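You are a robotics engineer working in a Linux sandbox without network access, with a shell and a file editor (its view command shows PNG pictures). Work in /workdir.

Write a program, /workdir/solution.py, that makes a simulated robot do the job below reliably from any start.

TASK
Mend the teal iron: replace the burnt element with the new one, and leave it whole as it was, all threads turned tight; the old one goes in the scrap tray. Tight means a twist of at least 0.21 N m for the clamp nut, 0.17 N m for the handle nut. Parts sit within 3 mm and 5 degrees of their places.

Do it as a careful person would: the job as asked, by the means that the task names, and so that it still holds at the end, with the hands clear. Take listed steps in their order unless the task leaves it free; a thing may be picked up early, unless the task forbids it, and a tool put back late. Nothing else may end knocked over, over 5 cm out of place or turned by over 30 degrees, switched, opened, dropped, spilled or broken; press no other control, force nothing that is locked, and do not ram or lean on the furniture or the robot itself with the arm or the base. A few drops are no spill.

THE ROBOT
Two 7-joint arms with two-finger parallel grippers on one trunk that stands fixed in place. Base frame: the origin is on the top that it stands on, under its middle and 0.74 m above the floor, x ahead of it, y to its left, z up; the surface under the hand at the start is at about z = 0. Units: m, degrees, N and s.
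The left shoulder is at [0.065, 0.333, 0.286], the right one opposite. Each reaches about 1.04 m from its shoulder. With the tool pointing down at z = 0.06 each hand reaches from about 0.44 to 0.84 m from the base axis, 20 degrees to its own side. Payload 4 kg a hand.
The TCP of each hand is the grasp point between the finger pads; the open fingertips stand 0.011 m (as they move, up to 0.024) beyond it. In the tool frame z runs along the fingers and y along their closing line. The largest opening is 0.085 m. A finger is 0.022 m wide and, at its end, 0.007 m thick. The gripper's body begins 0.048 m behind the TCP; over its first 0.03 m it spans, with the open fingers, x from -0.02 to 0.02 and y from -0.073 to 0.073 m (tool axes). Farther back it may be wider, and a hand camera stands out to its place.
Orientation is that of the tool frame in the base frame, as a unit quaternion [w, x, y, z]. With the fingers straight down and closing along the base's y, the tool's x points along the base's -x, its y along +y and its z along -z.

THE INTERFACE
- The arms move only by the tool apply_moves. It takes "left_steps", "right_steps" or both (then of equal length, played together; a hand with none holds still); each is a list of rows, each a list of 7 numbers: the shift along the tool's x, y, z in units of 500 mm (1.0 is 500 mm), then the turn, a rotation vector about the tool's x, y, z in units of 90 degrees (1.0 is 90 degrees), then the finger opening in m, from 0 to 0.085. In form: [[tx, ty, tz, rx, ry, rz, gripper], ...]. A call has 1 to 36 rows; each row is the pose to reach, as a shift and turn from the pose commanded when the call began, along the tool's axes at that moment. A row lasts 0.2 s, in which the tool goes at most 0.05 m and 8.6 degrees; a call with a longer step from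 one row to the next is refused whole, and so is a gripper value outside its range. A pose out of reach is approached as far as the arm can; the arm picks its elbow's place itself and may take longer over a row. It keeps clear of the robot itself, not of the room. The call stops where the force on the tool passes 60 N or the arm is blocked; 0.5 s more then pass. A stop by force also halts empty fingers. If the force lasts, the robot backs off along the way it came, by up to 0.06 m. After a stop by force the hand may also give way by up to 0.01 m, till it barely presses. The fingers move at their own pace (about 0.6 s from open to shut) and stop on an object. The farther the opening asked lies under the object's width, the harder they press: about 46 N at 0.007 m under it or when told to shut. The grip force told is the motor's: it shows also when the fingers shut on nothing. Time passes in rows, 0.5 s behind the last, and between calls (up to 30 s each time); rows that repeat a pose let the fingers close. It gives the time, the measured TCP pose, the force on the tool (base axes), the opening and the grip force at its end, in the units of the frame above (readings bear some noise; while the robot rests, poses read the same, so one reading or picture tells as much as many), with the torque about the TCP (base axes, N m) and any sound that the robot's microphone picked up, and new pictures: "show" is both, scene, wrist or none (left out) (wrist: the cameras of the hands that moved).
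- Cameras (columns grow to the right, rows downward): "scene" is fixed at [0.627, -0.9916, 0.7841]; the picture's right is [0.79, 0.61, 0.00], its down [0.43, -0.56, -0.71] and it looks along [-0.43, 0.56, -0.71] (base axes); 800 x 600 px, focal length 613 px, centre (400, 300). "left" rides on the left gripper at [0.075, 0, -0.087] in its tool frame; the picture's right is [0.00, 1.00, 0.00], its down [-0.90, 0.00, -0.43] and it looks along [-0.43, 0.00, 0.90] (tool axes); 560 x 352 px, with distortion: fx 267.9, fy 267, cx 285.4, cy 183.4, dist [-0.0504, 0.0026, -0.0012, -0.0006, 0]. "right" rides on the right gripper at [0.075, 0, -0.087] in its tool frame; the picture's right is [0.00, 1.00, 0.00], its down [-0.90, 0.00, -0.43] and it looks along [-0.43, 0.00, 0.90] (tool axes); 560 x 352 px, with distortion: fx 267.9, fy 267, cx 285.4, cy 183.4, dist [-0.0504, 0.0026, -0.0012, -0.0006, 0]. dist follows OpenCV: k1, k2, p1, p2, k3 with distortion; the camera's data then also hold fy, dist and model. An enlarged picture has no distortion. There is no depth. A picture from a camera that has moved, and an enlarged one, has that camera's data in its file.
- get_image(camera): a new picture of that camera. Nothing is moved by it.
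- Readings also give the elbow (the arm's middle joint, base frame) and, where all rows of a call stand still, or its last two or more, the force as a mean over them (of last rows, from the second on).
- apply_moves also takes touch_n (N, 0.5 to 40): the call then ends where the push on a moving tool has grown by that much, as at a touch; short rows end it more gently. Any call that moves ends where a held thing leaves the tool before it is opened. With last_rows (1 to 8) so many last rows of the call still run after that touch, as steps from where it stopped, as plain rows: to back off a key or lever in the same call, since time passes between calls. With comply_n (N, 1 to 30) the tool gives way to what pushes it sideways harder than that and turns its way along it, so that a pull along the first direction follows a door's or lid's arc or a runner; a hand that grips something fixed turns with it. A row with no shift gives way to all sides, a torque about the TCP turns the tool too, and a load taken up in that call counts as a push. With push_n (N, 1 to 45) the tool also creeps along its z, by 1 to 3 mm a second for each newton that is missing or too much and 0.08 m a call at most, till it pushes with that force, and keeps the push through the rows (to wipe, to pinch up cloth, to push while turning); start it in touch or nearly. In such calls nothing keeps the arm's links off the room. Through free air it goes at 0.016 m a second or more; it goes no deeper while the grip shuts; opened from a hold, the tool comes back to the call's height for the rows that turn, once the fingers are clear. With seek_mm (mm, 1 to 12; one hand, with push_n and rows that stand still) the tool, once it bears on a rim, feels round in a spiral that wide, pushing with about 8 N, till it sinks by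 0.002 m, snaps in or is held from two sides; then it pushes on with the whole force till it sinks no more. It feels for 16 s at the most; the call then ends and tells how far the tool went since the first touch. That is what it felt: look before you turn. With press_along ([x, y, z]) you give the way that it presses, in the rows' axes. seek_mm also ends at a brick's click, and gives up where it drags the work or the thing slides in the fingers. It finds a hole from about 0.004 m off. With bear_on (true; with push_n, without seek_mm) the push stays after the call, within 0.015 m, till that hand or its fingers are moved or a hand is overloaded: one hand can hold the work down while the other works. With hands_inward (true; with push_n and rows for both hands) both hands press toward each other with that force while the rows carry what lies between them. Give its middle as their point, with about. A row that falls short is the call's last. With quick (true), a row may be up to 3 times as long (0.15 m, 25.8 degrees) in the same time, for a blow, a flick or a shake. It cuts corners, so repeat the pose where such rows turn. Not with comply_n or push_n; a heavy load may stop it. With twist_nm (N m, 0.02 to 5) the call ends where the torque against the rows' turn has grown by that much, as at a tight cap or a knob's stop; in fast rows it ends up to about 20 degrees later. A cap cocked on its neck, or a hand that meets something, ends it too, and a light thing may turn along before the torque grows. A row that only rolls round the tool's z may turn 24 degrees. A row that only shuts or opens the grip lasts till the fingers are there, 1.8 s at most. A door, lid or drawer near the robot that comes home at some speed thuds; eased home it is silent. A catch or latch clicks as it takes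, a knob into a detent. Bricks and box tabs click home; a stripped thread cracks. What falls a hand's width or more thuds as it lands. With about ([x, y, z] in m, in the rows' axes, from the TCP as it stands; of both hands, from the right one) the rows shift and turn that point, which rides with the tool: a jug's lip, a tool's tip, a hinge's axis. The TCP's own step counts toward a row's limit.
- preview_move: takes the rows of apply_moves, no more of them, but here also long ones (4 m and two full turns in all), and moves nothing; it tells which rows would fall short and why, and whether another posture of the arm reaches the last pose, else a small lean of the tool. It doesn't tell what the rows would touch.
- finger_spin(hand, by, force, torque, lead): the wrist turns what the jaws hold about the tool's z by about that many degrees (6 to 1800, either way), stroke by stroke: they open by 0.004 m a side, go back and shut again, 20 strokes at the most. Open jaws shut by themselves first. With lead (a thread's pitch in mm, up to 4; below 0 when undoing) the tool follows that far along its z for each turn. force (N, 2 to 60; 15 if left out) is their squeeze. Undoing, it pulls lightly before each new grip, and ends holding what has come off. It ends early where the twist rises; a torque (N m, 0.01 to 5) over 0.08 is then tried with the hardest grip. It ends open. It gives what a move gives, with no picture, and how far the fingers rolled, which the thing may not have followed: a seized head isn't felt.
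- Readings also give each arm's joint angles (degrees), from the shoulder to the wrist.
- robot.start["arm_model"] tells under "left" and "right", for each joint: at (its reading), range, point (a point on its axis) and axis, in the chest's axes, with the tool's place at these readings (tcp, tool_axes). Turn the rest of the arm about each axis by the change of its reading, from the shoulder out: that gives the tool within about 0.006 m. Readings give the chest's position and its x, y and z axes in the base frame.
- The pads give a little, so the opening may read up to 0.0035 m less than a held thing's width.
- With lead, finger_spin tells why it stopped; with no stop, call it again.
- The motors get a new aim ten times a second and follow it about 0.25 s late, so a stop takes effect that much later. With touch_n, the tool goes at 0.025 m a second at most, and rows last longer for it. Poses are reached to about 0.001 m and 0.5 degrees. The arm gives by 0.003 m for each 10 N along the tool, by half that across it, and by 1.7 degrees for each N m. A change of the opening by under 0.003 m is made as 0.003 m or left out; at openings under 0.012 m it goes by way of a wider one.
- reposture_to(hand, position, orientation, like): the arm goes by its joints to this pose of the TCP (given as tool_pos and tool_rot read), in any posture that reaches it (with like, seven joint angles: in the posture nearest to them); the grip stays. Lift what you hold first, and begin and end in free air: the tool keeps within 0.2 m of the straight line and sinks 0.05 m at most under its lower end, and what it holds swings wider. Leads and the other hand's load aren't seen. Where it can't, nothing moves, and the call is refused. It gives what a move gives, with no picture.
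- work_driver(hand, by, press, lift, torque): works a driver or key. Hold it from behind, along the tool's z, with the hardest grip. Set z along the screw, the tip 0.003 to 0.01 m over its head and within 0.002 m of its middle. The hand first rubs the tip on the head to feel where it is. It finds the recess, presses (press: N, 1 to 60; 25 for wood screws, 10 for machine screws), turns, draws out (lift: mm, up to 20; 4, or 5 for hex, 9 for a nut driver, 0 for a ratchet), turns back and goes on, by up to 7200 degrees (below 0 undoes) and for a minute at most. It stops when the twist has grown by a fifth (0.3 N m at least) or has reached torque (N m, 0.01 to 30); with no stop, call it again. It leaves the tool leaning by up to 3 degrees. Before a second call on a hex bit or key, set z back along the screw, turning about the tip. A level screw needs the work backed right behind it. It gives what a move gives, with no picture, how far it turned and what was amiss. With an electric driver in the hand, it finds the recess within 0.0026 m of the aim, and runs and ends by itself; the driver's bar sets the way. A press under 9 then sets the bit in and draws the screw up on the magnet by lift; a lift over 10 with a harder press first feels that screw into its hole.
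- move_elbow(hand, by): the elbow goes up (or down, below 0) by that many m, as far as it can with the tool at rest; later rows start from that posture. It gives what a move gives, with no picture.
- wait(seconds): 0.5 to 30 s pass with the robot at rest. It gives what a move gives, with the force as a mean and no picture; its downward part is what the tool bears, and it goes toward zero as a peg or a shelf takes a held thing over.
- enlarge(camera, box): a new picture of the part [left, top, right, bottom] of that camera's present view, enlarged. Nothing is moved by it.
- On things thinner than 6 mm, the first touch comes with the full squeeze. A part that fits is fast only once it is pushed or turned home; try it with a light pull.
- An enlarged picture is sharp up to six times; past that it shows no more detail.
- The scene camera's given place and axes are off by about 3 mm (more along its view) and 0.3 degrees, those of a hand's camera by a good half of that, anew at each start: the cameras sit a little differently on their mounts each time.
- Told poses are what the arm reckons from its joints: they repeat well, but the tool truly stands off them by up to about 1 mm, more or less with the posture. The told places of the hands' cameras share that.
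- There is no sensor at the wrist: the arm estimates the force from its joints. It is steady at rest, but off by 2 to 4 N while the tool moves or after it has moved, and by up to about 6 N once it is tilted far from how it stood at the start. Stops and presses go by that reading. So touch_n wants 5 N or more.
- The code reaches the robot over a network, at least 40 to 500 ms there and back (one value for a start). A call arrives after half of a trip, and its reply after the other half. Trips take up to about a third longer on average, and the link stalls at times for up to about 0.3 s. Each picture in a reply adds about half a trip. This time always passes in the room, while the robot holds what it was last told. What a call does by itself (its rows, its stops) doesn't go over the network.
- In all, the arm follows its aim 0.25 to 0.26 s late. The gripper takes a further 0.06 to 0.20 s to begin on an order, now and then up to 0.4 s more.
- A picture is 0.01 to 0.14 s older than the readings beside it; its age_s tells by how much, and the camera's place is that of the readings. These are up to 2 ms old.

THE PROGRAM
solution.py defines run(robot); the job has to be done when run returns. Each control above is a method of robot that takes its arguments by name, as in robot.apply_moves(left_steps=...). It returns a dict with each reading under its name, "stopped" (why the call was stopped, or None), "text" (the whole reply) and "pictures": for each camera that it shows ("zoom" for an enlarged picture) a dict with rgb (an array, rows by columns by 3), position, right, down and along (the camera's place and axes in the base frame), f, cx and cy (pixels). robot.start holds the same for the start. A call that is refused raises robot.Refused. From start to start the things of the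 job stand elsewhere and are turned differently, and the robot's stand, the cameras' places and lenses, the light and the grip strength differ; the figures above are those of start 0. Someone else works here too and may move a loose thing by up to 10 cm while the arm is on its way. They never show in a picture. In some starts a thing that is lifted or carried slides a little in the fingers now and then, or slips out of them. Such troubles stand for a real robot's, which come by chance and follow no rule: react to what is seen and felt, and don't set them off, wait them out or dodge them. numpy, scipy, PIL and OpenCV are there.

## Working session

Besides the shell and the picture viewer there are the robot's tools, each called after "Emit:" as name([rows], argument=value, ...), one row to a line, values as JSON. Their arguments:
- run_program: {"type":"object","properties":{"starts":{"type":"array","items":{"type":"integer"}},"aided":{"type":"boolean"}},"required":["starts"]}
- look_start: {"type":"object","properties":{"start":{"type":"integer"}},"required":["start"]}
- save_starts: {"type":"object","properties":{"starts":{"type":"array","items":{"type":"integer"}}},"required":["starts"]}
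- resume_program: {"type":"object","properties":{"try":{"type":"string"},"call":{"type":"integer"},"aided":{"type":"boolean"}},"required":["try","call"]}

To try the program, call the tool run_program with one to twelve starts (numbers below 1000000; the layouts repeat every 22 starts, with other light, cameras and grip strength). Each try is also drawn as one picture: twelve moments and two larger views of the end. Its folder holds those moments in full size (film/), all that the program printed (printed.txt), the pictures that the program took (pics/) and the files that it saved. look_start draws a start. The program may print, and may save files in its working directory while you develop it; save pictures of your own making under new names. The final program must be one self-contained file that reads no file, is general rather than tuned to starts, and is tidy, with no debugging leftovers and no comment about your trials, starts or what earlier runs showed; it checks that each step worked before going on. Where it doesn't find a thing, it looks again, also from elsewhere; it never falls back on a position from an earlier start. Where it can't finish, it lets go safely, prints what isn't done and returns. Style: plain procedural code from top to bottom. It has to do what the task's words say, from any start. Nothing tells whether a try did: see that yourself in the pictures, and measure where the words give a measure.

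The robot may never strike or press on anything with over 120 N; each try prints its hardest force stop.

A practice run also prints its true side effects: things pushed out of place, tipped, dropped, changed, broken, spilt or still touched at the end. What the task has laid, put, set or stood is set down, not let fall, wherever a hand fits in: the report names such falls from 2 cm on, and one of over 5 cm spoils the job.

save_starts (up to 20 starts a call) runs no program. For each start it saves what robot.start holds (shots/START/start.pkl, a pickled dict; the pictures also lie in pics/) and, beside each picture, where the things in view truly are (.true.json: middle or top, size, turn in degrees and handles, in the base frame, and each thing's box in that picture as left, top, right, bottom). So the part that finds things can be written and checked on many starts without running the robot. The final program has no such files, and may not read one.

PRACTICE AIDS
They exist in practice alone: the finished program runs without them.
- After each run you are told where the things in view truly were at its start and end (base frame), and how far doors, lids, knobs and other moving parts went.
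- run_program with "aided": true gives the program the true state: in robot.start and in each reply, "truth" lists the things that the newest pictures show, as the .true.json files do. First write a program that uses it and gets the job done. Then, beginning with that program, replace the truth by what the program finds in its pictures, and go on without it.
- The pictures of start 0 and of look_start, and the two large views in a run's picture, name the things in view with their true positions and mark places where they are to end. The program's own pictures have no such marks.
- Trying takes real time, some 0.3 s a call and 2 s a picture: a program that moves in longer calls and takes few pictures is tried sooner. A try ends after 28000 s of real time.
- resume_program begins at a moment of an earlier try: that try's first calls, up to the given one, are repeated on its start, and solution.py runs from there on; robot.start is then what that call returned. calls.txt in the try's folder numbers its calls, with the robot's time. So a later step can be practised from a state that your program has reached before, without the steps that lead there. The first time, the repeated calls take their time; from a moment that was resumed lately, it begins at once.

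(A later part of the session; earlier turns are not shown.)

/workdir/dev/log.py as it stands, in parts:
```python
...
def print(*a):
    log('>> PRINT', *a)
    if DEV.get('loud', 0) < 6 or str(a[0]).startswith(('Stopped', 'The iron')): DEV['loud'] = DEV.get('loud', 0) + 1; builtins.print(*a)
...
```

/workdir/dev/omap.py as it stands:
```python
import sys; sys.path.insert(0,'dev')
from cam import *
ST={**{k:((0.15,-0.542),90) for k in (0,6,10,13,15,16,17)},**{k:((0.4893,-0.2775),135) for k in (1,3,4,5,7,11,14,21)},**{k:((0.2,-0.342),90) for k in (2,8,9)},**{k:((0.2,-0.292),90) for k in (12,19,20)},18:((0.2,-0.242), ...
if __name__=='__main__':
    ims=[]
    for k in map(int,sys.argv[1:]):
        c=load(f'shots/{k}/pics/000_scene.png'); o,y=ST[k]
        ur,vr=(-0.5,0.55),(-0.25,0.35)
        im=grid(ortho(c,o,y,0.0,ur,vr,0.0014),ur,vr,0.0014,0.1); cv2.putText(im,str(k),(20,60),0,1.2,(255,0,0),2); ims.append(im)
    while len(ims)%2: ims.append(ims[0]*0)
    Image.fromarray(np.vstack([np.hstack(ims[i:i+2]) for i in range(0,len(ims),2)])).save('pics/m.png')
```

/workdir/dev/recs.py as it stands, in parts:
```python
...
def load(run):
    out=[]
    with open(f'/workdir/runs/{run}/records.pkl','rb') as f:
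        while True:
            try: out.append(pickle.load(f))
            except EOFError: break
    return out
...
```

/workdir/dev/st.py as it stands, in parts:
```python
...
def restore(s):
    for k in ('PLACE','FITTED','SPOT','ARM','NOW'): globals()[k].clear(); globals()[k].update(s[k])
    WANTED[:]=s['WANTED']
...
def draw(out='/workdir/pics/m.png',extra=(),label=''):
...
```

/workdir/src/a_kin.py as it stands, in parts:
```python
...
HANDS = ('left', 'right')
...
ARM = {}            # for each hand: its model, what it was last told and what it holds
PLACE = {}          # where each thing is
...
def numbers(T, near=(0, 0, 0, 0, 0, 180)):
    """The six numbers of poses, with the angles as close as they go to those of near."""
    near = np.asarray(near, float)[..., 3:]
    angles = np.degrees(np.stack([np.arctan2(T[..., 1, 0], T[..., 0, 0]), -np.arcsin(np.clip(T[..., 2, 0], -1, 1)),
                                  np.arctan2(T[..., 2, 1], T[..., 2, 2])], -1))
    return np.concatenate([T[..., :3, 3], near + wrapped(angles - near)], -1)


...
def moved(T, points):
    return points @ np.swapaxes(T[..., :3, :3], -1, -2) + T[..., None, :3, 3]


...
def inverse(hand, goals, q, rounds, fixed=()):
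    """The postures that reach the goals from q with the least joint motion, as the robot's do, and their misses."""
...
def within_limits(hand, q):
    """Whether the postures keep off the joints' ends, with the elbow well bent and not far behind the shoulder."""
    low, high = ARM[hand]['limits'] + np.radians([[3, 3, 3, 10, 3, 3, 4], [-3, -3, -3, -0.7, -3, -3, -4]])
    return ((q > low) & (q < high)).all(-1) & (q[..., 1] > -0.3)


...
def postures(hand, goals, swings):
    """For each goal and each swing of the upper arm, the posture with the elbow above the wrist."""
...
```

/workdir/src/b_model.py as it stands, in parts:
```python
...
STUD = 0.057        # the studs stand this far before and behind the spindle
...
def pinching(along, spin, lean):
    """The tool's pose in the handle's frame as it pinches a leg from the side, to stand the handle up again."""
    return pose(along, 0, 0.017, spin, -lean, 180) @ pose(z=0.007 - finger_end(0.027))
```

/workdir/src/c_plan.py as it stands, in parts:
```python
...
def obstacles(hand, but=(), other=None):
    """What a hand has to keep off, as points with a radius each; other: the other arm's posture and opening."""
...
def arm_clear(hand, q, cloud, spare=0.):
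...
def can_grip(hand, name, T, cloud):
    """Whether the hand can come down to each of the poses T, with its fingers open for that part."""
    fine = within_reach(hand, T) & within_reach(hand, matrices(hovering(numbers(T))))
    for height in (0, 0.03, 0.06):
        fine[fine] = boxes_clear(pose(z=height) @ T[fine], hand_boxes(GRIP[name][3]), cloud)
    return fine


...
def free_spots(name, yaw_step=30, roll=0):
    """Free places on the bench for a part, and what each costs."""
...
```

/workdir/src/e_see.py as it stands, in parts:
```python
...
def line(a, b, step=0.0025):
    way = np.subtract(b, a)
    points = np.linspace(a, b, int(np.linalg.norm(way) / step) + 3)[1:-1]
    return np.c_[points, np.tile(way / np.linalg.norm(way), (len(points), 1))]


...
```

```bash
cd /workdir; cat src/e_see.py
```

```text
# ---------------------------------------------------------------- seeing

def camera_pose(picture):
    T = np.eye(4)
    T[:3] = np.array([picture[key] for key in ('right', 'down', 'along', 'position')]).T
    return T


def pixels(view, points):
    local = moved(np.linalg.inv(view['pose']), points)
    return local[..., :2] / np.maximum(local[..., 2:], 0.01) * view['f'] + view['centre']


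def present_view(camera):
    """Where a camera is now, and its lens."""
    start = NOW['robot'].start
    picture = start['pictures'][camera]
    T = camera_pose(picture)
    if camera in HANDS:
        T = tool(camera) @ ARM[camera]['mount']
    return dict(pose=T, f=picture['f'], centre=np.array([picture['cx'], picture['cy']]), size=np.array(picture['rgb'].shape[1::-1]))


def snapshot(camera, points=None, margin=0.02):
    """An enlarged, and so undistorted, picture of the points, or of all that the camera sees."""
    view = present_view(camera)
    size = view['size']
    low, high = np.zeros(2), size
    if points is not None:
        seen = pixels(view, (points[:, None] + margin * np.r_[np.eye(3), -np.eye(3)]).reshape(-1, 3))
        low, high = np.clip(seen.min(0), 0, size), np.clip(seen.max(0), 0, size)
    half = size / 2 * max(((high - low) / size).max(), 1 / 6)
    middle = np.clip((low + high) / 2, half, size - half)
    picture = command('enlarge', camera=camera, box=np.r_[middle - half, middle + half].round().astype(int).tolist())['pictures']['zoom']
    T = camera_pose(picture)
    if camera in HANDS:
        T[:3, 3] += tool(camera)[:3, :3] @ ARM[camera]['shift']
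    return dict(camera=camera, pose=T, f=picture['f'], centre=np.array([picture['cx'], picture['cy']]),
                size=np.array(picture['rgb'].shape[1::-1]), rgb=picture['rgb'], screens=screens())


def screens():
    """What may hide an edge from a camera: the hands and the parts, each with its pose, prisms and margin."""
    found = [(name, T, LOOKS[name][0], 0.0008) for name, T in PLACE.items() if name in SEAT or name == 'sole']
    for hand in HANDS:
        prisms = [(slab(a[0], b[0], (b[1] - a[1]) / 2, v=(a[1] + b[1]) / 2)[::10], a[2], b[2])
                  for a, b in hand_boxes(NOW[hand + '_gripper_width'])[:7]]
        found.append((hand, tool(hand), prisms, 0.0005))
    return found


def rim(outline, z, step=0.0025):
    """An edge round an outline, as rows of a point and the edge's direction there."""
    points, directions = spaced(outline, step)
    return np.c_[at_height(points, z), at_height(directions, 0)]


def hole(radius, u, z, v=0.):
    return rim(disc(radius, u, v), z, 0.0012)


def line(a, b, step=0.0025):
    way = np.subtract(b, a)
    points = np.linspace(a, b, int(np.linalg.norm(way) / step) + 3)[1:-1]
    return np.c_[points, np.tile(way / np.linalg.norm(way), (len(points), 1))]


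def walls(outline):
    """The outward normals of an outline's sides, and the corners at which they begin."""
    sides = np.roll(outline, -1, 0) - outline
    real = np.linalg.norm(sides, axis=1) > 1e-6
    return sides[real, ::-1] * [1, -1] / np.linalg.norm(sides[real], axis=1)[:, None], outline[real]


def shaded(eye, points, prisms, margin):
    """Which points lie behind any of the prisms, grown by the margin, as seen from the eye."""
    behind = np.zeros(len(points), bool)
    for outline, bottom, top in prisms:
        normals, starts = walls(outline)
        levels = np.r_[(normals * starts).sum(1), -bottom, top] + margin
        normals = np.r_[at_height(normals, 0), [[0, 0, -1], [0, 0, 1]]]
        a, b = normals @ eye - levels, points @ normals.T - levels
        crossing = a / (a - b + 1e-12)
        enters = np.where(a > 0, np.where(b < 0, crossing, 2), 0).max(1)
        behind |= enters < np.where((a <= 0) & (b > 0), crossing, 1).min(1)
    return behind


def edges(name, eye):
    """The edges of a thing that an eye sees, all in the thing's own frame."""
    prisms, marks = LOOKS[name]
    found = list(marks)
    for outline, bottom, top in prisms:
        normals, starts = walls(outline)
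        facing = ((eye[:2] - starts) * normals).sum(1) > 0
        found += [line([*corner, bottom], [*corner, top]) for corner in starts[facing != np.roll(facing, 1)]]
    found = np.concatenate(found)
    return found[~shaded(eye, found[:, :3], prisms, -0.0002)]


def edges_in(view, name, T):
    """The edges of a thing at T that are in the picture and behind nothing else."""
    eye = view['pose'][None, :3, 3]
    found = edges(name, moved(np.linalg.inv(T), eye)[0])
    points = moved(T, found[:, :3])
    at = pixels(view, points)
    shown = ((at > 3) & (at < view['size'] - 4)).all(1)
    for other, frame, prisms, margin in view['screens']:
        if other != name and (name in SKIN or other in HANDS):
            back = np.linalg.inv(frame)
            shown[shown] = ~shaded(moved(back, eye)[0], moved(back, points[shown]), prisms, margin)
    return found[shown]


def slopes(view, blur):
    """For each pixel, how strong an edge passes there and its doubled angle's cosine and sine times that."""
    blur = 2 ** (round(2 * np.log2(np.clip(blur, 0.7, 8))) / 2)
    if blur not in view:
        image = cv2.GaussianBlur(np.sqrt(view['rgb'].astype(np.float32) / 255 + 0.02), (0, 0), blur)
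        x, y = (cv2.Sobel(image, -1, *way) * (blur * 0.31) for way in ((1, 0), (0, 1)))
        view[blur] = np.stack([x * x + y * y, x * x - y * y, 2 * x * y], -1).mean(2)
    return view[blur]


def drawn(view, found, T):
    """Where edges show in a picture for each pose T, and their normals there."""
    at = pixels(view, moved(T, found[:, :3]))
    along = pixels(view, moved(T, found[:, :3] + 0.001 * found[:, 3:])) - at
    return at, along[..., ::-1] * [1, -1] / (np.linalg.norm(along, axis=-1, keepdims=True) + 1e-9)


def across(field, at, normal):
    """The strength of the picture's edges at those pixels, and how much of it lies across the normals."""
    at = at.astype(np.float32).reshape(-1, *at.shape[-2:])
    total, cosine, sine = np.moveaxis(cv2.remap(field, at, None, cv2.INTER_LINEAR), -1, 0)
    return total, cosine * (normal[..., 0] ** 2 - normal[..., 1] ** 2) + sine * 2 * normal[..., 0] * normal[..., 1]


def pixel_size(view, T):
    return np.linalg.norm(T[:3, 3] - view['pose'][:3, 3]) / view['f']


def support(view, found, T, blur):
    """For each pose T, the sum of how well the picture bears out each edge point: 1 at best, 0 by chance."""
    field = slopes(view, blur / pixel_size(view, T[len(T) // 2]))
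    sums = []
    for some in np.array_split(T, len(T) // 2000 + 1):
        total, agreeing = across(field, *drawn(view, found, some))
        sums.append((agreeing / (total + FAINT ** 2)).sum(1))
    return np.concatenate(sums)


def refine(views, name, T, spread, reach, frame=None):
    """Draw a thing's pose onto the edges that lie within reach; spread tells how freely, along the frame's axes."""
    frame = pose(*T[:3, 3]) if frame is None else frame
    back, change = np.linalg.inv(frame) @ T, np.zeros(6)
    for reach in np.geomspace(reach, 0.0005, 7):
        poses = frame @ matrices((change + 0.01 * np.eye(7, 6, -1)) * spread) @ back
        rows, wants = [np.eye(6)], [-change]
        for view in views:
            found = edges_in(view, name, poses[0])
            if len(found):
                size = pixel_size(view, poses[0])
                at, normal = drawn(view, found, poses)
                width = max(reach / size, 1.5)
                offsets = np.linspace(-1.5 * width, 1.5 * width, 41)
                total, agreeing = across(slopes(view, max(width / 4, 0.00015 / size)), at[0] + offsets[:, None, None] * normal[0], normal[0])
                strength = np.sqrt(np.maximum(agreeing, 0))
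                peak = (strength >= np.roll(strength, 1, 0)) & (strength >= np.roll(strength, -1, 0))
                merit = (peak * strength / (strength + FAINT) * np.exp(-(offsets[:, None] / width) ** 2))[1:-1]
                weight = merit.max(0) * size / max(0.0005, size)
                rows.append(weight[:, None] * ((at[1:] - at[0]) * normal[0]).sum(2).T / 0.01)
                wants.append(weight * offsets[1:-1][merit.argmax(0)])
        change += np.linalg.lstsq(np.concatenate(rows), np.concatenate(wants), rcond=None)[0]
    return frame @ matrices(change * spread) @ back


def merit(views, name, T):
    """How well the pictures bear out a thing at T; the less of it they show, the less that can be."""
    found = [edges_in(view, name, T) for view in views]
    total = sum(support(view, some, T[None], 0.0003)[0] for view, some in zip(views, found) if len(some))
    return total / (sum(map(len, found)) + sum(map(len, LOOKS[name][1])) / 20)


def looks(prisms, *marks):
    """A thing's prisms and its edges: their rims, and the marks."""
    return prisms, [rim(outline, z) for outline, bottom, top in prisms for z in (bottom, top)] + list(marks)


def stacked(*names):
    """The looks of parts as they sit on the iron."""
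    prisms, marks = [], []
    for name in names:
        shift = SEAT[name][:3, 3] if name in SEAT else np.zeros(3)
        prisms += [(outline + shift[:2], bottom + shift[2], top + shift[2]) for outline, bottom, top in LOOKS[name][0]]
        marks += [mark + np.r_[shift, 0, 0, 0] for mark in LOOKS[name][1]]
    return prisms, marks


# How freely a fit moves a thing that lies on the level, hangs level, lies askew or has slid in the fingers.
LEVEL = np.array([0.003, 0.003, 0, 2, 0, 0])
HANGING = np.array([0.003, 0.003, 0.002, 2, 0, 0])
ASKEW = np.array([0.005, 0.005, 0.005, 5, 5, 5])
SLID = np.array([0.002, 0.001, 0.002, 1, 2, 0.5])
FAINT = 0.025       # the contrast at which an edge counts half
NUT_LOOKS = looks([(disc(0.01195), 0, 0.014)], hole(0.0037, 0, 0.014))
ELEMENT_LOOKS = looks(ELEMENT, hole(0.0038, -STUD, 0.003), hole(0.0038, STUD, 0.003), hole(0.00485, 0, 0.003),
                      hole(0.0028, -0.0765, 0.023, 0.01), hole(0.0028, -0.0765, 0.023, -0.01))
LOOKS = {
    'rear nut': NUT_LOOKS, 'front nut': NUT_LOOKS, 'burnt element': ELEMENT_LOOKS, 'new element': ELEMENT_LOOKS,
    'handle': looks([(slab(-0.074, 0.074, 0.0144, 0.0125), 0.04, 0.0572), *SOLIDS['handle'][1:]],
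                    hole(0.00445, -STUD, 0.058), hole(0.00445, STUD, 0.058)),
    'knob': looks([(disc(0.0177), 0, 0.014)]),
    'hood': ([(SOLIDS['hood'][0][0], 0, 0.002), (boat(-0.088, 0.104, 0.05), 0.002, 0.028), SOLIDS['hood'][1]],
             [rim(SOLIDS['hood'][0][0], 0.001, 0.005), rim(SOLIDS['hood'][1][0], 0.046), rim(SOLIDS['hood'][1][0], 0.034),
              hole(0.0043, -STUD, 0.046), hole(0.0043, STUD, 0.046), hole(0.0054, 0, 0.046)]),
    'clamp nut': looks([(disc(0.01347), 0, 0.013)], hole(0.0049, 0, 0.013)),
    'plate': looks(SOLIDS['plate'], hole(0.0041, -STUD, 0.011), hole(0.0041, STUD, 0.011), hole(0.0051, 0, 0.011)),
    'sole': ([SOLIDS['sole'][0], (disc(0.0025), 0.016, SPINDLE_TOP), *SOLIDS['sole'][2:]],
             [rim(boat(-0.0935, 0.1152, 0.0557), 0.016), rim(disc(0.0018), SPINDLE_TOP, 0.0007),
              rim(disc(0.00185, -STUD), STUD_TOP, 0.0005), rim(disc(0.00185, STUD), STUD_TOP, 0.0005)]),
    'jig': looks([(slab(-0.1215, 0.13, 0.08), 0, 0.008)]),
    'tray': looks([(slab(-0.107, 0.107, 0.057, 0.012), 0, 0.022)]),
    'leaflet': ([], [line(a, b, 0.006) for a, b in zip(LEAFLET, np.roll(LEAFLET, 1, 0))]),
}
LOOKS['nuts'] = stacked('rear nut', 'front nut')
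LOOKS['iron'] = stacked('jig', 'hood', 'handle', 'rear nut', 'front nut')


def around(T, reach, turn, step):
    """A grid of poses, shifted and turned from T in the level."""
    shifts, yaws = (np.arange(-(span // by), span // by + 1) * by for span, by in ((reach, step), (turn, 800 * step)))
    poses = np.tile(matrices(np.outer(yaws, [0, 0, 0, 1, 0, 0])) @ T, (len(shifts), len(shifts), 1, 1, 1))
    poses[..., :3, 3] = T[:3, 3] + np.stack(np.meshgrid(shifts, shifts, [0]), -1)
    return poses.reshape(-1, 4, 4)


def likeliest(view, found, poses, blur, count):
    """A few of the poses, all well apart, that a picture bears out best; the worst are sifted out on few edges."""
    at = pixels(view, poses[:, :3, 3])
    poses = poses[((at > -0.2 * view['size']) & (at < 1.2 * view['size'])).all(1)]
    for points, kept in ((24, 6000), (150, 400)):
        if len(poses) and len(found):
            poses = poses[np.argsort(-support(view, found[::len(found) // points + 1], poses, blur))[:kept]]
    best = []
    for T in poses:
        if len(best) < count and all(apart(T, other) > 4 * blur for other in best):
            best.append(T)
    return best


def best_fit(views, name, poses):
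    return max(((merit(views, name, T), T) for T in poses), key=lambda fit: fit[0], default=(0, None))


def fitted(view, name, T, reach=0.006, turn=4, spread=LEVEL):
    """The pose near T that fits a picture best, and how well."""
    step = max(reach / 6, 0.0005)
    starts = likeliest(view, edges_in(view, name, T), around(T, reach, turn * (name not in ROUND), step), step / 2, 2)
    spread = spread * [1, 1, 1, name not in ROUND, 1, 1]
    return best_fit([view], name, [refine([view], name, start, spread, 2 * step) for start in starts] or [T])


def fitted_in_hand(view, name, T):
    """The same for a held part, which may have slid along the pads or swung between them."""
    level = best_fit([view], name, [fitted(view, name, pose(z=z) @ T, 0.003, 1, HANGING)[1] for z in (-0.002, 0, 0.002)])
    frame, slides = tool(view['camera']), np.arange(-0.012, 0.0121, 0.001)
    grid = np.stack(np.meshgrid(slides, [0], slides, [0], np.arange(-12, 13, 1.5), [0]), -1).reshape(-1, 6)
    starts = likeliest(view, edges_in(view, name, T), frame @ matrices(grid) @ np.linalg.inv(frame) @ T, 0.0006, 3)
    slid = best_fit([view], name, [refine([view], name, start, SLID, 0.002, frame) for start in starts])
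    return slid if slid[0] > level[0] + 0.08 else level


def searched(view, name, T, reach, turn=180):
    """Some poses within reach of T, and lying as it does, at which a picture may show a thing."""
    found = edges(name, moved(np.linalg.inv(T), T[None, :3, 3] + [0, 0, 2])[0])
    step = 0.003 if name in ROUND else 0.005
    return likeliest(view, found, around(T, reach, turn * (name not in ROUND), step), step / 2, 4)


def teal_at(view, points):
    """Whether the picture is teal at the points."""
    red, green, blue = np.moveaxis(cv2.GaussianBlur(view['rgb'].astype(np.float32), (0, 0), 1), -1, 0)
    teal = ((green > 1.25 * red + 4) & (blue > 0.6 * green) & (blue < 1.2 * green)).astype(np.uint8)
    return cv2.remap(teal, pixels(view, points).astype(np.float32), None, cv2.INTER_NEAREST) > 0


def iron_in(view):
    """The pose of the whole iron on its jig that a picture bears out best, and how well."""
    spots = np.stack(np.meshgrid(np.arange(-0.3, 0.95, 0.008), np.arange(-0.95, 0.95, 0.008), [0]), -1)[:, :, 0]
    bar, scored = at_height([[u, 0] for u in np.linspace(-0.04, 0.04, 5)], 0.113), []
    for yaw in range(0, 360, 8):
        some = spots[sum(teal_at(view, spots + point) for point in moved(pose(yaw=yaw), bar)) >= 4]
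        for cell in np.unique(some // 0.2, axis=0):
            poses = matrices([[*spot, yaw, 0, 0] for spot in some[(some // 0.2 == cell).all(1)]])
            found = edges('iron', moved(np.linalg.inv(poses[0]), view['pose'][None, :3, 3])[0])[::4]
            scores = support(view, found, poses, 0.003) / len(found)
            scored.append((scores.max(), poses[scores.argmax()]))
    starts = [T for _, T in sorted(scored, key=lambda fit: -fit[0])[:6]]
    return best_fit([view], 'iron', [refine([view], 'iron', T, LEVEL * 4, 0.008) for T in starts])


# ---------------------------------------------------------------- finding the things

def note(name, T):
    """Keep a thing's pose; the parts on the iron go along with its sole."""
    for part in FITTED if name == 'sole' else ():
        PLACE[part] = T @ np.linalg.inv(PLACE['sole']) @ PLACE[part]
    PLACE[name] = T


def close_up(hand, name, T):
    return snapshot(hand, moved(T, SKIN[name]))


def sighted(name, hand):
    """Look at a thing where it should be; tell whether it is there, and note just how it lies.

    A part that sits on both studs is placed best by them."""
    if name not in ROUND and at_home(name):
        PLACE[name] = seat(name)
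        name = 'sole'
    view = close_up(hand, name, PLACE[name])
    score, T = fitted(view, name, PLACE[name], *((0.003, 1.5) if name == 'sole' else ()))
    if score < (0.2 if name == 'sole' else 0.36):
        return False
    note(name, T)
    return True


def check_hold(hand):
    """Look at how a part hangs in the fingers; tell whether it has slid there."""
    follow_hand(hand)
    name = ARM[hand]['part']
    if name in ROUND:
        return False
    before = PLACE[name]
    score, T = fitted_in_hand(close_up(hand, name, before), name, before)
    if score > 0.36:
        PLACE[name], ARM[hand]['hold'] = T, np.linalg.inv(T) @ tool(hand)
    return score <= 0.36 or apart(before, T) > 0.0045


def element_clings(hand):
    """Whether the burnt element has come up with the plate."""
    name, rise = 'burnt element', PLACE['plate'][2, 3] - SEAT['plate'][2, 3]
    view = close_up(hand, name, PLACE[name])
    lying, lifted = (fitted(view, name, pose(z=z) @ PLACE[name], 0.003, 1, HANGING)[0] for z in (0, rise))
    return lifted > lying


def lookouts(point):
    """Points of the bench, first the one given, and a wide picture of each from above."""
    others = moved(PLACE['jig'], at_height([[0.16, 0], [-0.16, 0], [0, 0.14], [0.2, 0.2], [-0.2, 0.2], [0, -0.1]], 0))
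    others = sorted(others, key=lambda other: np.linalg.norm(other - point))
    for count, spot in enumerate([point] * 3 + others):
        routes = (plan_view(hand, spot, distance, 120 * count) for distance in (0.4, 0.34, 0.48) for hand in by_reach(spot))
        route = next(filter(None, routes), None)
        if route:
            begin(route, WIDE)
            yield spot, snapshot(route['hand'])


def resting(name, spot, thorough):
    """The ways in which a thing may lie at a spot: on the bench, or else up on something."""
    yaw = numbers(PLACE[name])[3]
    if name not in SEAT:
        return [pose(*spot[:2], 0, yaw)]
    ways = itertools.product((0, 90, 180) if name == 'handle' else (0,), (0, 0.02, 0.046, 0.075) if thorough else (0,))
    return [pose(*spot[:2], z, yaw) @ lying(name, roll) for roll, z in ways]


def settled(view, name, T):
    """The pose near T that fits a picture best, and how well: a level one, unless the thing clearly lies askew."""
    if name in SEAT and T[2, 3] < 0.003 and in_tray(name, T):
        T = pose(z=TRAY_FLOOR) @ T
    level = fitted(view, name, T)
    if name in ROUND or name not in SEAT:
        return level
    askew = best_fit([view], name, [refine([view], name, level[1], ASKEW, reach) for reach in (0.004, 0.009)])
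    return (askew[0] - 0.08, askew[1]) if askew[0] - 0.08 > level[0] else level


def locate(name):
    """Search the bench for a thing; the longer that takes, the poorer a fit will do."""
    best = 0, None
    for count, (spot, view) in enumerate(lookouts(PLACE[name][:3, 3] * [1, 1, 0])):
        fits = [settled(view, name, T) for way in resting(name, spot, count > 0) for T in searched(view, name, way, 0.16)]
        for _, T in sorted(fits, key=lambda fit: -fit[0])[:2]:
            best = max(best, settled(close_up(view['camera'], name, T), name, T), key=lambda fit: fit[0])
        if name in SEAT and np.linalg.norm((spot - PLACE['sole'][:3, 3])[:2]) < 0.1:
            score, T = fitted(close_up(view['camera'], name, seat(name)), name, seat(name), 0.003, 1.5, HANGING)
            best = max(best, (score + 0.12, T), key=lambda fit: fit[0])
        if best[0] > max(0.54 - 0.05 * count, 0.36):
            turned = name == 'handle' and best[1][:3, 0] @ PLACE[name][:3, 0] < 0
            note(name, best[1] @ pose(yaw=180 * turned))
            if name in SEAT:
                (FITTED.add if over_iron(name, PLACE[name]) else FITTED.discard)(name)
            return
    raise Trouble('the %s is nowhere to be seen' % name)


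def find_iron():
    """Look for the iron with every camera, and then as each wrist rolls round."""
    for camera, roll in [(camera, None) for camera in ('scene',) + HANDS] + list(itertools.product(HANDS, (-2.4, -0.8, 0.8, 2.4))):
        if roll:
            rolled(camera, roll)
        score, T = iron_in(snapshot(camera))
        if score > 0.41:
            return T
    raise Trouble('the iron is nowhere to be seen')


def find_leaflet():
    """Look for the leaflet that stands between the iron and the wall."""
    guess, views, starts = PLACE['jig'] @ pose(0, 0.3), [], []
    for view in itertools.chain([snapshot('scene')], (view for _, view in lookouts(moved(guess, np.array([[0, -0.1, 0.12]]))[0]))):
        views.append(view)
        starts += searched(view, 'leaflet', guess, 0.16, 24)
        score, T = best_fit(views, 'leaflet', [refine(views, 'leaflet', T, LEVEL * 4, 0.008) for T in starts])
        if score > 0.5 - 0.04 * len(views):
            return T
    raise Trouble('the leaflet is nowhere to be seen')


def calibrate(hand):
    """Find how far a hand's camera sits from where it is told, by looking at the nuts as the wrist rolls."""
    top = PLACE['sole'] @ pose(z=STUD_TOP)
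    options = [[numbers(top @ pose(0, 0, 0, yaw, lean, 180) @ pose(z=-0.09))] for lean in range(0, 55, 9) for yaw in range(0, 360, 20)]
    for _ in range(6):
        found = first_clear(hand, options, WIDE, obstacles(hand))
        if not found:
            break
        begin(dict(hand=hand, posture=found[1], keys=options[found[0]]), WIDE)
        note('sole', fitted(snapshot(hand), 'iron', PLACE['sole'], 0.03)[1])
        options, posture, sights = options[found[0] + 3:], joints(hand), []
        for roll in np.linspace(-2.5, 2.5, 6) * (1 if posture[6] < 0 else -1):
            q = np.r_[posture[:6], roll]
            if joint_line_clear(hand, joints(hand), q, obstacles(hand)) and rolled(hand, roll):
                view = snapshot(hand, moved(PLACE['sole'], at_height([[-STUD, 0], [STUD, 0]], STUD_TOP)), 0.03)
                score, T = best_fit([view], 'nuts', [fitted(view, 'nuts', pose(z=z) @ PLACE['sole'], 0.012, 2, HANGING * 2)[1]
                                                     for z in (-0.004, 0, 0.004)])
                if score > 0.4:
                    sights.append((tool(hand)[:3, :3], T))
        if len(sights) > 2:
            terms = np.concatenate([np.c_[-turn, np.eye(3, 2)] for turn, _ in sights])
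            seen = np.concatenate([T[:3, 3] for _, T in sights])
            answer = np.linalg.lstsq(terms, seen, rcond=None)[0]
            if np.abs(terms @ answer - seen).max() < 0.002:
                ARM[hand]['shift'] += answer[:3]
                note('sole', pose(*answer[3:], 0, np.mean([numbers(T, numbers(top))[3] for _, T in sights])))
                return
    raise Trouble('the %s camera gets no clear sight of the nuts' % hand)


def survey():
    """Find the iron and all that stands round it."""
    PLACE['sole'] = PLACE['jig'] = PLACE['kits'] = PLACE['backdrop'] = find_iron()
    for name in list(SEAT)[:-1]:
        PLACE[name] = PLACE['sole'] @ SEAT[name]
        FITTED.add(name)
    for hand in HANDS:
        ARM[hand]['rest'] = rest_posture(hand)
    for hand in HANDS:
        rest(hand)
    PLACE['leaflet'] = find_leaflet()
    for hand in by_reach(PLACE['sole'][:3, 3])[::-1]:
        calibrate(hand)
    PLACE['jig'] = PLACE['kits'] = PLACE['backdrop'] = PLACE['sole']
    for name, along in (('tray', -0.2), ('new element', 0.2)):
        PLACE[name] = PLACE['jig'] @ pose(along)
        locate(name)
```

```bash
cd /workdir; cat dev/offline.py dev/log.py dev/st.py dev/ed.py; ls; ls tries 2>/dev/null | tail -5
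```

```text
exec(open('/workdir/dev/st.py').read())
from omap import ST
def setup(k,rng=None):
    s=pickle.load(open(f'/workdir/shots/{k}/start.pkl','rb')); NOW.clear(); NOW.update(s); NOW['jitter']=0; NOW['backward']=False; PLACE.clear(); SPOT.clear(); WANTED.clear(); FITTED.clear()
    T={}
    for kk in [k]+[j for j in range(100,120) if j%22==k]:
      for c in ('scene','left','right'):
        for t in json.load(open(f'/workdir/shots/{kk}/pics/000_{c}.true.json'))['things']:
            if t['name']=='leaflet' and np.linalg.norm(np.array(t['centre'][:2])-ST[k][0])>0.45: continue
            T[t['name']]=t
    nz=lambda s=0.001:pose(*rng.normal(0,s,2),0,rng.normal(0,300*s)) if rng else np.eye(4)
    PLACE['jig']=PLACE['sole']=PLACE['kits']=PLACE['backdrop']=pose(*ST[k][0],0,ST[k][1])@nz()
    for n in list(SEAT)[:-1]: PLACE[n]=PLACE['sole']@SEAT[n]; FITTED.add(n)
    t=T['new element']; PLACE['new element']=pose(*t['centre'][:2],0,t['yaw'])@pose(-0.002)@nz()
    t=T.get('scrap tray',dict(top=(PLACE['jig']@pose(-0.22,0.0))[:3,3],yaw=ST[k][1])); PLACE['tray']=pose(*t.get('top',t.get('centre'))[:2],0,t['yaw']+90)@nz()
    t=T.get('leaflet'); PLACE['leaflet']=(PLACE['jig']@pose(-0.03,0.33) if t is None else pose(*t['centre'][:2],0,t['yaw']))@nz(0.004)
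    for h in HANDS:
        ARM[h]=read_arm(s,h); ARM[h].update(opening=WIDE,hold=None,told=numbers(forward(h,joints(h)[None])[0][0]))
    for h in HANDS: ARM[h]['rest']=rest_posture(h)
    for h in HANDS: put(h,ARM[h]['rest'])
def put(h,q): NOW[h+'_joint angles']=np.degrees(q); ARM[h]['told']=numbers(forward(h,q[None])[0][0])
def swing(h,q,*a): put(h,q)
def glide(h,keys,*a,opening=None,**k):
    q=joints(h)[None]
    for T in matrices(divided(np.array([[ARM[h]['told'],*keys]]))[0]): q=inverse(h,T[None],q,3)[0]
    NOW[h+'_joint angles']=np.degrees(q[0]); ARM[h]['told']=np.array(keys[-1])
    if opening is not None: ARM[h]['opening']=opening
def free_pose(name,T):
    P=moved(T,SKIN[name]); Q=np.concatenate([moved(U,SKIN[n]) for n,U in PLACE.items() if n!=name]+[TRUNK,moved(PLACE['tray'],at_height(filling(SOLIDS['tray'][0][0],0.01),0))]+[at_height(filling(disc(0.05,*column(h)[0,:2]),0.01),0) for h in HANDS])
    return cKDTree(Q[Q[:,2]<0.07,:2]).query(P[:,:2])[0].min()>0.008 and moved(np.linalg.inv(PLACE['jig']),P)[:,1].min()>BENCH_EDGE
TROUBLE=dict(move=0,tumble=0)
def attempt(name,r):
    h=r['hand']
    if over_iron(name,r['goal']): begin(dict(r,posture=r['last'],keys=r['keys'][6:]),GRIP[name][3])
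    if 'helper' in r:
        p=r['helper']; begin(p,p['opening']); glide(p['hand'],p['keys'][1:]); begin(r,GRIP[name][3],False); glide(h,r['keys'][1:3]); glide(p['hand'],p['keys'][::-1]); rest(p['hand']); out.append(f'<hold {p["hand"][0]}>')
    else: begin(r,GRIP[name][3])
    if name not in FITTED and RNG.random()<TROUBLE['move'] and upright(PLACE[name]) and not any('MOVED' in o for o in out):
        for _ in range(200):
            a,d=RNG.uniform(0,6.3),RNG.uniform(0.05,0.1); T=pose(d*np.cos(a),d*np.sin(a),-PLACE[name][2,3])@PLACE[name]@pose(yaw=RNG.uniform(-20,20))
            if free_pose(name,T): PLACE[name]=T; out.append(f'MOVED {name}{loc(T)}'); return
    if name=='handle' and name not in FITTED and RNG.random()<TROUBLE['tumble'] and not any('TUMBLE' in o for o in out):
        for _ in range(200):
            roll=RNG.choice([90,-90]*4+[180]); T=PLACE[name]@pose(*RNG.normal(0,0.02,2),0,RNG.normal(0,15))@lying(name,roll)
            if free_pose(name,T): PLACE[name]=T; out.append(f'TUMBLE {roll}{loc(T)}'); return
    glide(h,r['keys'][1+2*('helper' in r):]); PLACE[name]=r['goal']; (FITTED.add if over_iron(name,r['goal']) else FITTED.discard)(name)
    k=np.array(r['keys']); out.append(f"{name[:7]}:{h[0]} l{-k[1,4]:.0f} t{k[5,3]-k[1,3]:.0f}"+('' if name in FITTED else loc(r['goal'])))
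def strokes(name,way):
    r=persistently(plan_strokes,name,way); h=r['hand']; keys=np.r_[r['keys'],round_nut(name,r['spins'],r['lean'])]; begin(r,GRIP[name][3]); glide(h,np.r_[keys,keys[::-1]]); out.append(f"[{name[:5]} {h[0]} l{-keys[1,4]:.0f} s{abs(keys[-1,3]-keys[1,3]):.0f}]")
def undo(name,turns): strokes(name,1); PLACE[name]=seat(name)
def tighten(name): strokes(name,-1); return True
def job():
    t0=time.time(); make_room(); out.append(f'spots {time.time()-t0:.0f}s'); parts=list(SEAT)[:7]
    for name in parts: unscrew(name) if name in PITCH else bring(name,'bench')
    bring('burnt element','tray')
    for name in ['new element']+parts[::-1]: screw_on(name) if name in PITCH else bring(name,'iron')
    for h in HANDS: rest(h)
if __name__=='__main__':
  seed=int(sys.argv[1]); TROUBLE.update(move=float(sys.argv[2]),tumble=float(sys.argv[3]))
  for k in map(int,sys.argv[4:]):
    RNG=np.random.default_rng(seed*100+k); setup(k,RNG); out=[]; t0=time.time()
    try: job()
    except Trouble as e:
        draw(f'/tmp/plan{k:02d}_{seed}.png',label=k); pickle.dump(dict(PLACE=PLACE,FITTED=FITTED,SPOT=SPOT,NOW=NOW,ARM=ARM,WANTED=WANTED),open(f'/tmp/st{k}_{seed}.pkl','wb')); out.append('FAILED '+str(e))
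    open(f'/tmp/off{k}.txt','w').write(' '.join(out)); print(k,f'{time.time()-t0:.0f}s',' '.join(o for o in out if o.startswith(('MOVED','TUMBLE','FAIL','new','spots','handle')) ),flush=True)

# ---- development logging
import pickle, time, traceback, builtins
np.set_printoptions(precision=4, suppress=True, linewidth=220)
DEV = dict(n=0, pic=0, truth={}, ctx=[])
def log(*a):
    with open('log.txt', 'a') as f: builtins.print(*a, file=f)
def print(*a):
    log('>> PRINT', *a)
    if DEV.get('loud', 0) < 6 or str(a[0]).startswith(('Stopped', 'The iron')): DEV['loud'] = DEV.get('loud', 0) + 1; builtins.print(*a)
_command = command
def command(control, **k):
    try: r = _command(control, **k)
    except NOW['robot'].Refused as e: log('REFUSED', control, e); raise
    DEV['n'] += 1
    if control not in ('enlarge', 'get_image'):
        h = k.get('hand') or ('left' if 'left_steps' in k else 'right')
        ks = {a: (np.round(b).tolist() if a == 'like' else b) for a, b in k.items() if 'steps' not in a and a not in ('hand', 'position', 'orientation', 'press_along')}
        extra = [l for l in r['text'].split('\n') if not l.startswith(('left_', 'right_', 'time', 'chest', 'stop', 'truth', 'left joints', 'right joints'))]
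        s = numbers(tool(h))
        log(f"{DEV['n']} [{NOW['time']:.0f}] {h[0]} {control[:5]}{len(k.get(h + '_steps', []))} {ks or ''} p{NOW[h + '_tool_pos']} a{s[3:].round(1).tolist()} F{NOW[h + '_wrist_force']} T{NOW[h + '_ft_torque'][2]} w{NOW[h + '_gripper_width']} q{[round(x) for x in NOW[h + '_joint angles']]} {(r['stopped'] or '').replace('the force on the tool changed by as much as was asked', 'TOUCH').split('; the commanded')[0][11:130]} {str(extra or '')[:300]}")
    return r
_snapshot = snapshot
def snapshot(*a, **k):
    view = _snapshot(*a, **k); DEV['pic'] += 1
    kind, name = DEV['ctx'][-1] if DEV['ctx'] else ('none', '')
    rec = dict(kind=kind, name=name, view={k: v for k, v in view.items() if k in ('camera', 'pose', 'f', 'centre', 'size')}, png=cv2.imencode('.png', view['rgb'][..., ::-1])[1].tobytes(), n=DEV['n'], time=NOW['time'],
               place=dict(PLACE), fitted=set(FITTED), truth=NOW.get('truth'), tools={h: tool(h) for h in HANDS}, widths={h: NOW[h + '_gripper_width'] for h in HANDS},
               joints={h: joints(h) for h in HANDS}, holds={h: (ARM[h]['part'], ARM[h]['hold']) for h in HANDS}, shifts={h: ARM[h]['shift'].copy() for h in HANDS})
    with open('records.pkl', 'ab') as f: pickle.dump(rec, f)
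    return view
TN = {'rear nut': ('handle nut', 0, .007), 'front nut': ('handle nut', 0, .007), 'handle': ('iron handle', 0, .029), 'knob': ('heat knob', 0, .007), 'hood': ('iron hood', .004, .023),
      'clamp nut': ('clamp nut', 0, .0065), 'plate': ('pressure plate', .0105, .0055), 'burnt element': ('burnt element', .0025, .0115), 'new element': ('new element', .0025, .0115),
      'sole': ('soleplate', .011, .07), 'tray': ('scrap tray', 0, .004), 'leaflet': ('leaflet', 0, .133)}
def versus(name, T):
    n, du, dz = TN[name]; c = [t for t in NOW.get('truth') or [] if t['name'] == n]; p = moved(T, np.array([[du, 0, dz]]))[0]
    if not c: return ''
    t = min(c, key=lambda t: np.linalg.norm(t.get('centre', t.get('top')) - p))
    return 'err %s yaw %.1f tilt %s' % (((p - t.get('centre', t.get('top'))) * 1000).round(1), 0 if name in ROUND else wrapped(2 * (numbers(T)[3] - t['yaw'] - 90 * (name == 'tray'))) / 2, t.get('tilt'))
def six(T): return numbers(T, (0,) * 6).round(4)
def seeing(fn, result=None):
    f = globals()[fn]
    def g(*a, **k):
        name = a[0] if a and a[0] in TN else ARM[a[0]]['part'] if fn == 'check_hold' else 'burnt element' if fn == 'element_clings' else 'leaflet' if fn == 'find_leaflet' else 'sole'
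        before = PLACE.get(name); DEV['ctx'].append((fn, name)); DEV['scores'] = []; t = time.process_time()
        try: r = f(*a, **k)
        finally: DEV['ctx'].pop()
        T = r if isinstance(r, np.ndarray) else PLACE[name]
        log(f"@@ {fn} {name} #{DEV['pic']} {time.process_time() - t:.0f}s", '' if T is r else r, 'scores', DEV['scores'][-12:], six(T), '' if before is None else 'moved %.1f' % (1000 * apart(before, T)), versus(name, T),
            *(['sole', versus('sole', PLACE['sole'])] if fn == 'sighted' and name not in ROUND and at_home(name) else []), *([ARM[a[0]]['shift'] * 1000] if fn == 'calibrate' else []))
        return r
    globals()[fn] = g
for _n in ('sighted', 'check_hold', 'element_clings', 'locate', 'find_iron', 'find_leaflet', 'calibrate'): seeing(_n)
_best_fit = best_fit
def best_fit(*a):
    r = _best_fit(*a); DEV['scores'].append(round(float(r[0]), 2)); return r
def traced(name):
    f = globals()[name]
    def g(*a, **k):
        t = time.process_time(); log(f"## [{NOW['time']:.0f}] {name}", *[x for x in a if isinstance(x, (str, int, float))])
        if name in ('attempt', 'unscrew', 'screw_on', 'tighten', 'free_hands'):
            with open('states.pkl', 'ab') as o: pickle.dump(dict(n=DEV['n'], name=name, args=[x for x in a if isinstance(x, str)], PLACE=PLACE, FITTED=FITTED, SPOT=SPOT, WANTED=WANTED, ARM=ARM, NOW={k: v for k, v in NOW.items() if k not in ('robot', 'pictures')}), o)
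        r = f(*a, **k)
        if name.startswith(('plan', 'twist', 'keep', 'element', 'persist', 'tighten')): log('   ->', f'{time.process_time() - t:.1f}s', {a: (np.round(b, 3).tolist() if a != 'keys' else np.round(np.array(b)[[1, 5] if len(b) > 6 else [0]], 3).tolist()) for a, b in r.items() if a in ('keys', 'lean', 'cost')} if isinstance(r, dict) else r)
        return r
    globals()[name] = g
for _n in ('bring', 'attempt', 'plan_route', 'unscrew', 'screw_on', 'undo', 'tighten', 'press_knob', 'come_to_nut', 'part_plate', 'pull_knob', 'slide_on', 'lay_down', 'free_hands', 'keep_spots', 'lift', 'approach'): traced(_n)
_run = run
def run(robot):
    pickle.dump({k: v for k, v in robot.start.items()}, open('start.pkl', 'wb'))
    try: _run(robot)
    except Exception: log(traceback.format_exc()); builtins.print(traceback.format_exc()[-600:])
import re,sys,time,json,pickle
sys.path.insert(0,'/workdir/dev')
for f in ('a_kin','b_model','c_plan','d_move','e_see','f_job'): exec(compile(open(f'/workdir/src/{f}.py').read(),f,'exec'))
np.set_printoptions(precision=3,suppress=True,linewidth=200)
def states(run):
    out=[]
    with open(f'/workdir/runs/{run}/states.pkl','rb') as f:
        while True:
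            try: out.append(pickle.load(f))
            except EOFError: return out
def restore(s):
    for k in ('PLACE','FITTED','SPOT','ARM','NOW'): globals()[k].clear(); globals()[k].update(s[k])
    WANTED[:]=s['WANTED']
def loc(T): 
    n=numbers(np.linalg.inv(PLACE['jig'])@T); return f'({n[0]:.2f},{n[1]:.2f},{n[3]:.0f})'
def draw(out='/workdir/pics/m.png',extra=(),label=''):
    im=np.full((380,560,3),255,np.uint8); J=np.linalg.inv(PLACE['jig'])
    def dots(P,c):
        for u,v,z in moved(J,P):
            if z<0.3: cv2.circle(im,(int(280+u*620),int(250-v*620)),1,c,-1)
    for n,T in PLACE.items(): dots(moved(T,SKIN[n]),(0,0,0) if n in('kits','backdrop','leaflet') else (0,0,255) if n=='tray' else (0,160,0) if 'element' in n else (150,150,150))
    for n,T in SPOT.items(): dots(moved(T,SKIN[n]),(255,0,0))
    dots(TRUNK,(200,0,200))
    for P in extra: dots(P,(0,140,255))
    for h in HANDS: dots(at_height(disc(0.046,*column(h)[0,:2]),0),(200,0,200))
    cv2.line(im,(0,int(250+0.18*620)),(560,int(250+0.18*620)),(0,0,0)); cv2.putText(im,str(label),(10,30),0,1,(0,0,255),2)
    if out: cv2.imwrite(out,im)
    return im
A,B,C,D,E,F=['/workdir/src/'+n for n in ('a_kin.py','b_model.py','c_plan.py','d_move.py','e_see.py','f_job.py')]
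def sub(path, old, new, count=1):
    s=open(path).read(); assert old in s, (path, old[:60]); open(path,'w').write(s.replace(old,new,count))
def cut(path, start, end, new=''):
    s=open(path).read(); a=s.index(start); b=s.index(end,a) if end else len(s); open(path,'w').write(s[:a]+new+s[b:])
__pycache__
build.sh
dev
kin.py
mk.sh
mont.py
pics
runs
shots
solution.py
src
start0
```

```bash
cd /workdir/dev; cat > t_right.py <<'EOF'
exec(open('st.py').read())
ims=[]
for f in sys.argv[1:]:
    restore(pickle.load(open(f,'rb')))
    name='handle'
    spots,cost=free_spots(name,20)
    g=numbers(np.linalg.inv(PLACE['jig'])@spots); keep=(np.round(g[:,0]*100)%3==0)&(np.round(g[:,1]*100)%3==0); spots=spots[keep]
    holds=np.array([pinching(a,s,60) for a in (STUD,-STUD) for s in (90,270)])
    im=draw(None,label=f[5:]); J=np.linalg.inv(PLACE['jig'])
    for hand in HANDS:
        t0=time.time(); cloud=obstacles(hand,[name]); T=(spots[:,None]@holds).reshape(-1,4,4)
        fine=can_grip(hand,name,T,cloud); T=T[fine]; n1=len(T)
        sw=[0,-25,25,-50,50,-80,80]
        if len(T):
            q=postures(hand,T,sw); q,miss=inverse(hand,np.repeat(T,len(sw),0),q,3); ok=(miss<0.004)&within_limits(hand,q); n2=ok.reshape(-1,len(sw)).any(1).sum()
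            for k in np.flatnonzero(ok): ok[k]=arm_clear(hand,q[k][None],cloud)
            ok=ok.reshape(-1,len(sw)); print(f,hand,len(spots),n1,n2,ok.any(1).sum(),ok.sum(0),f'{time.time()-t0:.0f}s')
            for U in T[ok.any(1)]:
                a,b=moved(J@U,np.array([[0,0,0],[0,0,-0.03]])); px=lambda p:(int(280+p[0]*620),int(250-p[1]*620))
                cv2.line(im,px(a),px(b),(0,140,255) if hand=='left' else (255,160,0),1)
    ims.append(im)
while len(ims)%2: ims.append(ims[0]*0)
cv2.imwrite('/workdir/pics/m.png',np.vstack([np.hstack(ims[i:i+2]) for i in range(0,len(ims),2)]))
EOF
ls /tmp/st*_1.pkl; python t_right.py /tmp/st0_1.pkl /tmp/st9_1.pkl /tmp/st3_1.pkl /tmp/st7_1.pkl
```

```text
/tmp/st0_1.pkl
/tmp/st3_1.pkl
/tmp/st7_1.pkl
/tmp/st9_1.pkl
/tmp/st0_1.pkl left 1066 676 672 356 [296 318 250 352 194 344  56] 11s
/tmp/st0_1.pkl right 1066 1116 1112 792 [130 738 694 790 712 448 276] 14s
/tmp/st9_1.pkl left 584 220 170 104 [ 82  94  44 104  46  84   0] 3s
/tmp/st9_1.pkl right 584 194 194 172 [ 64 146 114 164 126  96  36] 3s
/tmp/st3_1.pkl left 428 682 594 492 [430 436 290 410 174 330  12] 8s
/tmp/st3_1.pkl right 428 608 546 402 [254 356 264 286 188 110  36] 8s
/tmp/st7_1.pkl left 548 334 322 176 [142 148 136 168  96 138   6] 5s
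/tmp/st7_1.pkl right 548 338 336 202 [ 82 170 178 166 140  80  46] 5s
```

View /workdir/pics/m.png

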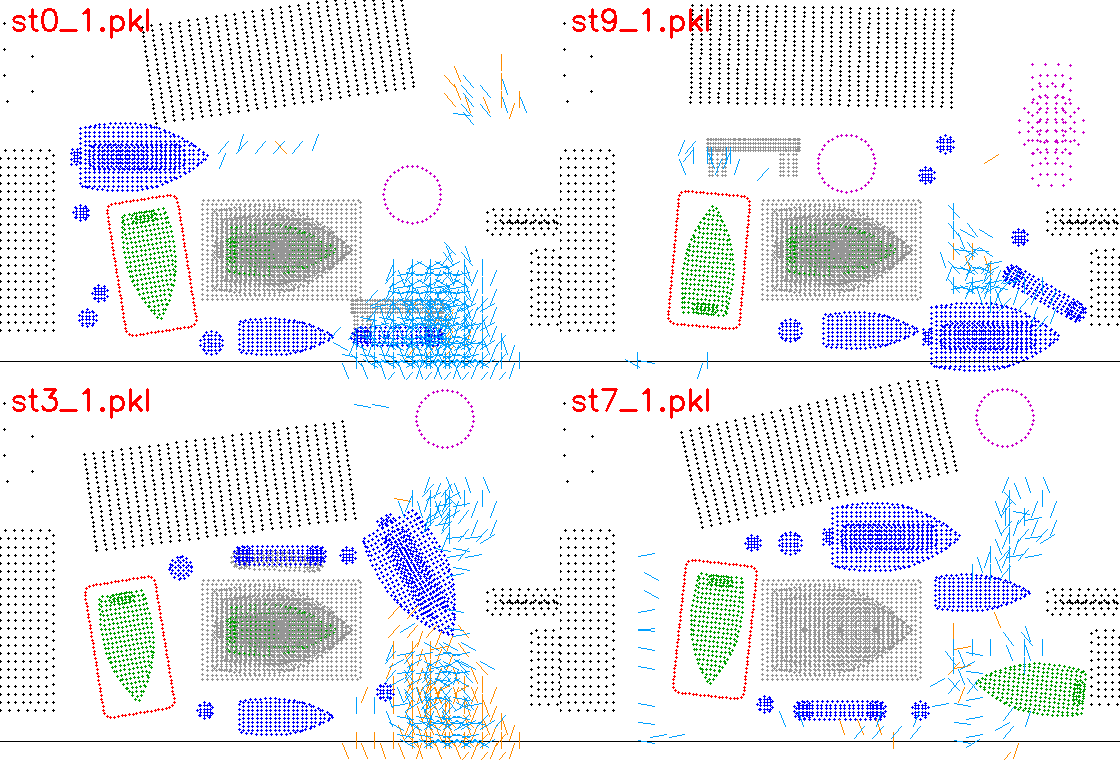

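```bash
cd /workdir/dev; cat > t_right2.py <<'EOF'
exec(open('st.py').read())
for f in sys.argv[1:]:
    restore(pickle.load(open(f,'rb')))
    name='handle'; print(f,numbers(np.linalg.inv(PLACE['jig'])@PLACE[name]))
    ways=list(itertools.product((STUD,-STUD),(90,270),(60,66,73,90,120,135,150,-60,-73,-90,-120,-135,-150)))
    for hand in HANDS:
        cloud=obstacles(hand,[name]); T=PLACE[name]@np.array([pinching(*w) for w in ways])
        fine=can_grip(hand,name,T,cloud); sw=[0,-25,25,-50,50,-80,80]
        q=postures(hand,T,sw); q,miss=inverse(hand,np.repeat(T,len(sw),0),q,3); ok=(miss<0.004)&within_limits(hand,q)
        for k in np.flatnonzero(ok): ok[k]=arm_clear(hand,q[k][None],cloud)
        ok=ok.reshape(-1,len(sw)); q=q.reshape(-1,len(sw),7)
        for w,fi,o,qq,U in zip(ways,fine,ok,q,T):
            if fi: print('  ',hand,w,numbers(U)[3:].round(),o.astype(int),np.degrees(qq[o][0]).round() if o.any() else '')
print(np.degrees(ARM['right']['limits']))
EOF
python t_right2.py /tmp/st0_1.pkl /tmp/st9_1.pkl /tmp/st3_1.pkl
```

```text
/tmp/st0_1.pkl [  0.19   -0.14    0.014   0.      0.    270.   ]
   left (0.057, 90, 66) [-180.   24.  180.] [0 0 0 0 0 0 0] 
   left (0.057, 90, 73) [-180.   17.  180.] [1 1 0 1 0 1 0] [79. 61. -0. 60. 20. 57. 90.]
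   left (0.057, 90, 90) [-180.    0.  180.] [1 1 1 1 0 1 0] [ 71.  63.  -0.  52.  -0.  65. 109.]
   left (0.057, 270, -60) [  0. -30. 180.] [0 0 0 0 0 0 0] 
   left (0.057, 270, -73) [  0. -17. 180.] [1 1 0 1 0 1 0] [ 79.  61.  -0.  60.  20.  57. -90.]
   left (0.057, 270, -90) [  0.   0. 180.] [1 1 1 1 0 1 0] [ 71.  63.  -0.  52.  -0.  65. -71.]
   right (0.057, 90, 120) [-180.  -30.  180.] [0 1 1 1 1 1 1] [-13.  46. -25. 120.  17.  49. 155.]
   right (0.057, 90, 135) [-180.  -45.  180.] [0 1 1 1 1 1 1] [-12.  57. -25. 106.  14.  67. 158.]
   right (0.057, 90, 150) [-180.  -60.  180.] [0 1 1 1 1 1 0] [-11.  68. -25.  93.  13.  83. 159.]
   right (0.057, 270, -120) [  0.  30. 180.] [1 1 1 1 1 1 1] [  5.  42.   0. 120.  -3.  47.  -2.]
   right (0.057, 270, -135) [  0.  45. 180.] [1 1 1 1 1 1 1] [  4.  53.  -0. 107.  -3.  65.  -2.]
   right (-0.057, 90, 120) [-180.  -30.  180.] [0 1 1 1 1 1 1] [-30.  46. -25. 118.  27.  53. 164.]
   right (-0.057, 90, 135) [-180.  -45.  180.] [0 1 1 1 1 1 1] [-27.  57. -25. 105.  25.  71. 165.]
   right (-0.057, 90, 150) [-180.  -60.  180.] [0 1 1 1 1 0 1] [-24.  68. -25.  92.  24.  88. 165.]
   right (-0.057, 270, -120) [  0.  30. 180.] [1 1 1 1 1 1 1] [-12.  43.   0. 119.   8.  48.   5.]
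   right (-0.057, 270, -135) [  0.  45. 180.] [1 1 1 1 1 1 1] [-10.  53.   0. 106.   8.  66.   4.]
/tmp/st9_1.pkl [  -0.14     0.12     0.014 -180.       0.      90.   ]
   right (0.057, 90, -60) [  0. -30. 180.] [0 1 1 0 1 0 1] [-146.   43.  -25.  141.  -24.   19.  149.]
   right (0.057, 90, -120) [  0.  30. 180.] [1 1 1 1 1 1 1] [-52.  39.  -0. 141.  52.  30.  -0.]
   right (0.057, 270, 120) [-180.  -30.  180.] [0 1 1 1 1 1 1] [-70.  43. -25. 140.  63.  44. 165.]
/tmp/st3_1.pkl [ -0.004   0.111   0.058  -2.449   0.    180.   ]
[[-175. -126. -175.    2. -175. -117. -175.]
 [ 175.  126.  175.  145.  175.  117.  175.]]
```

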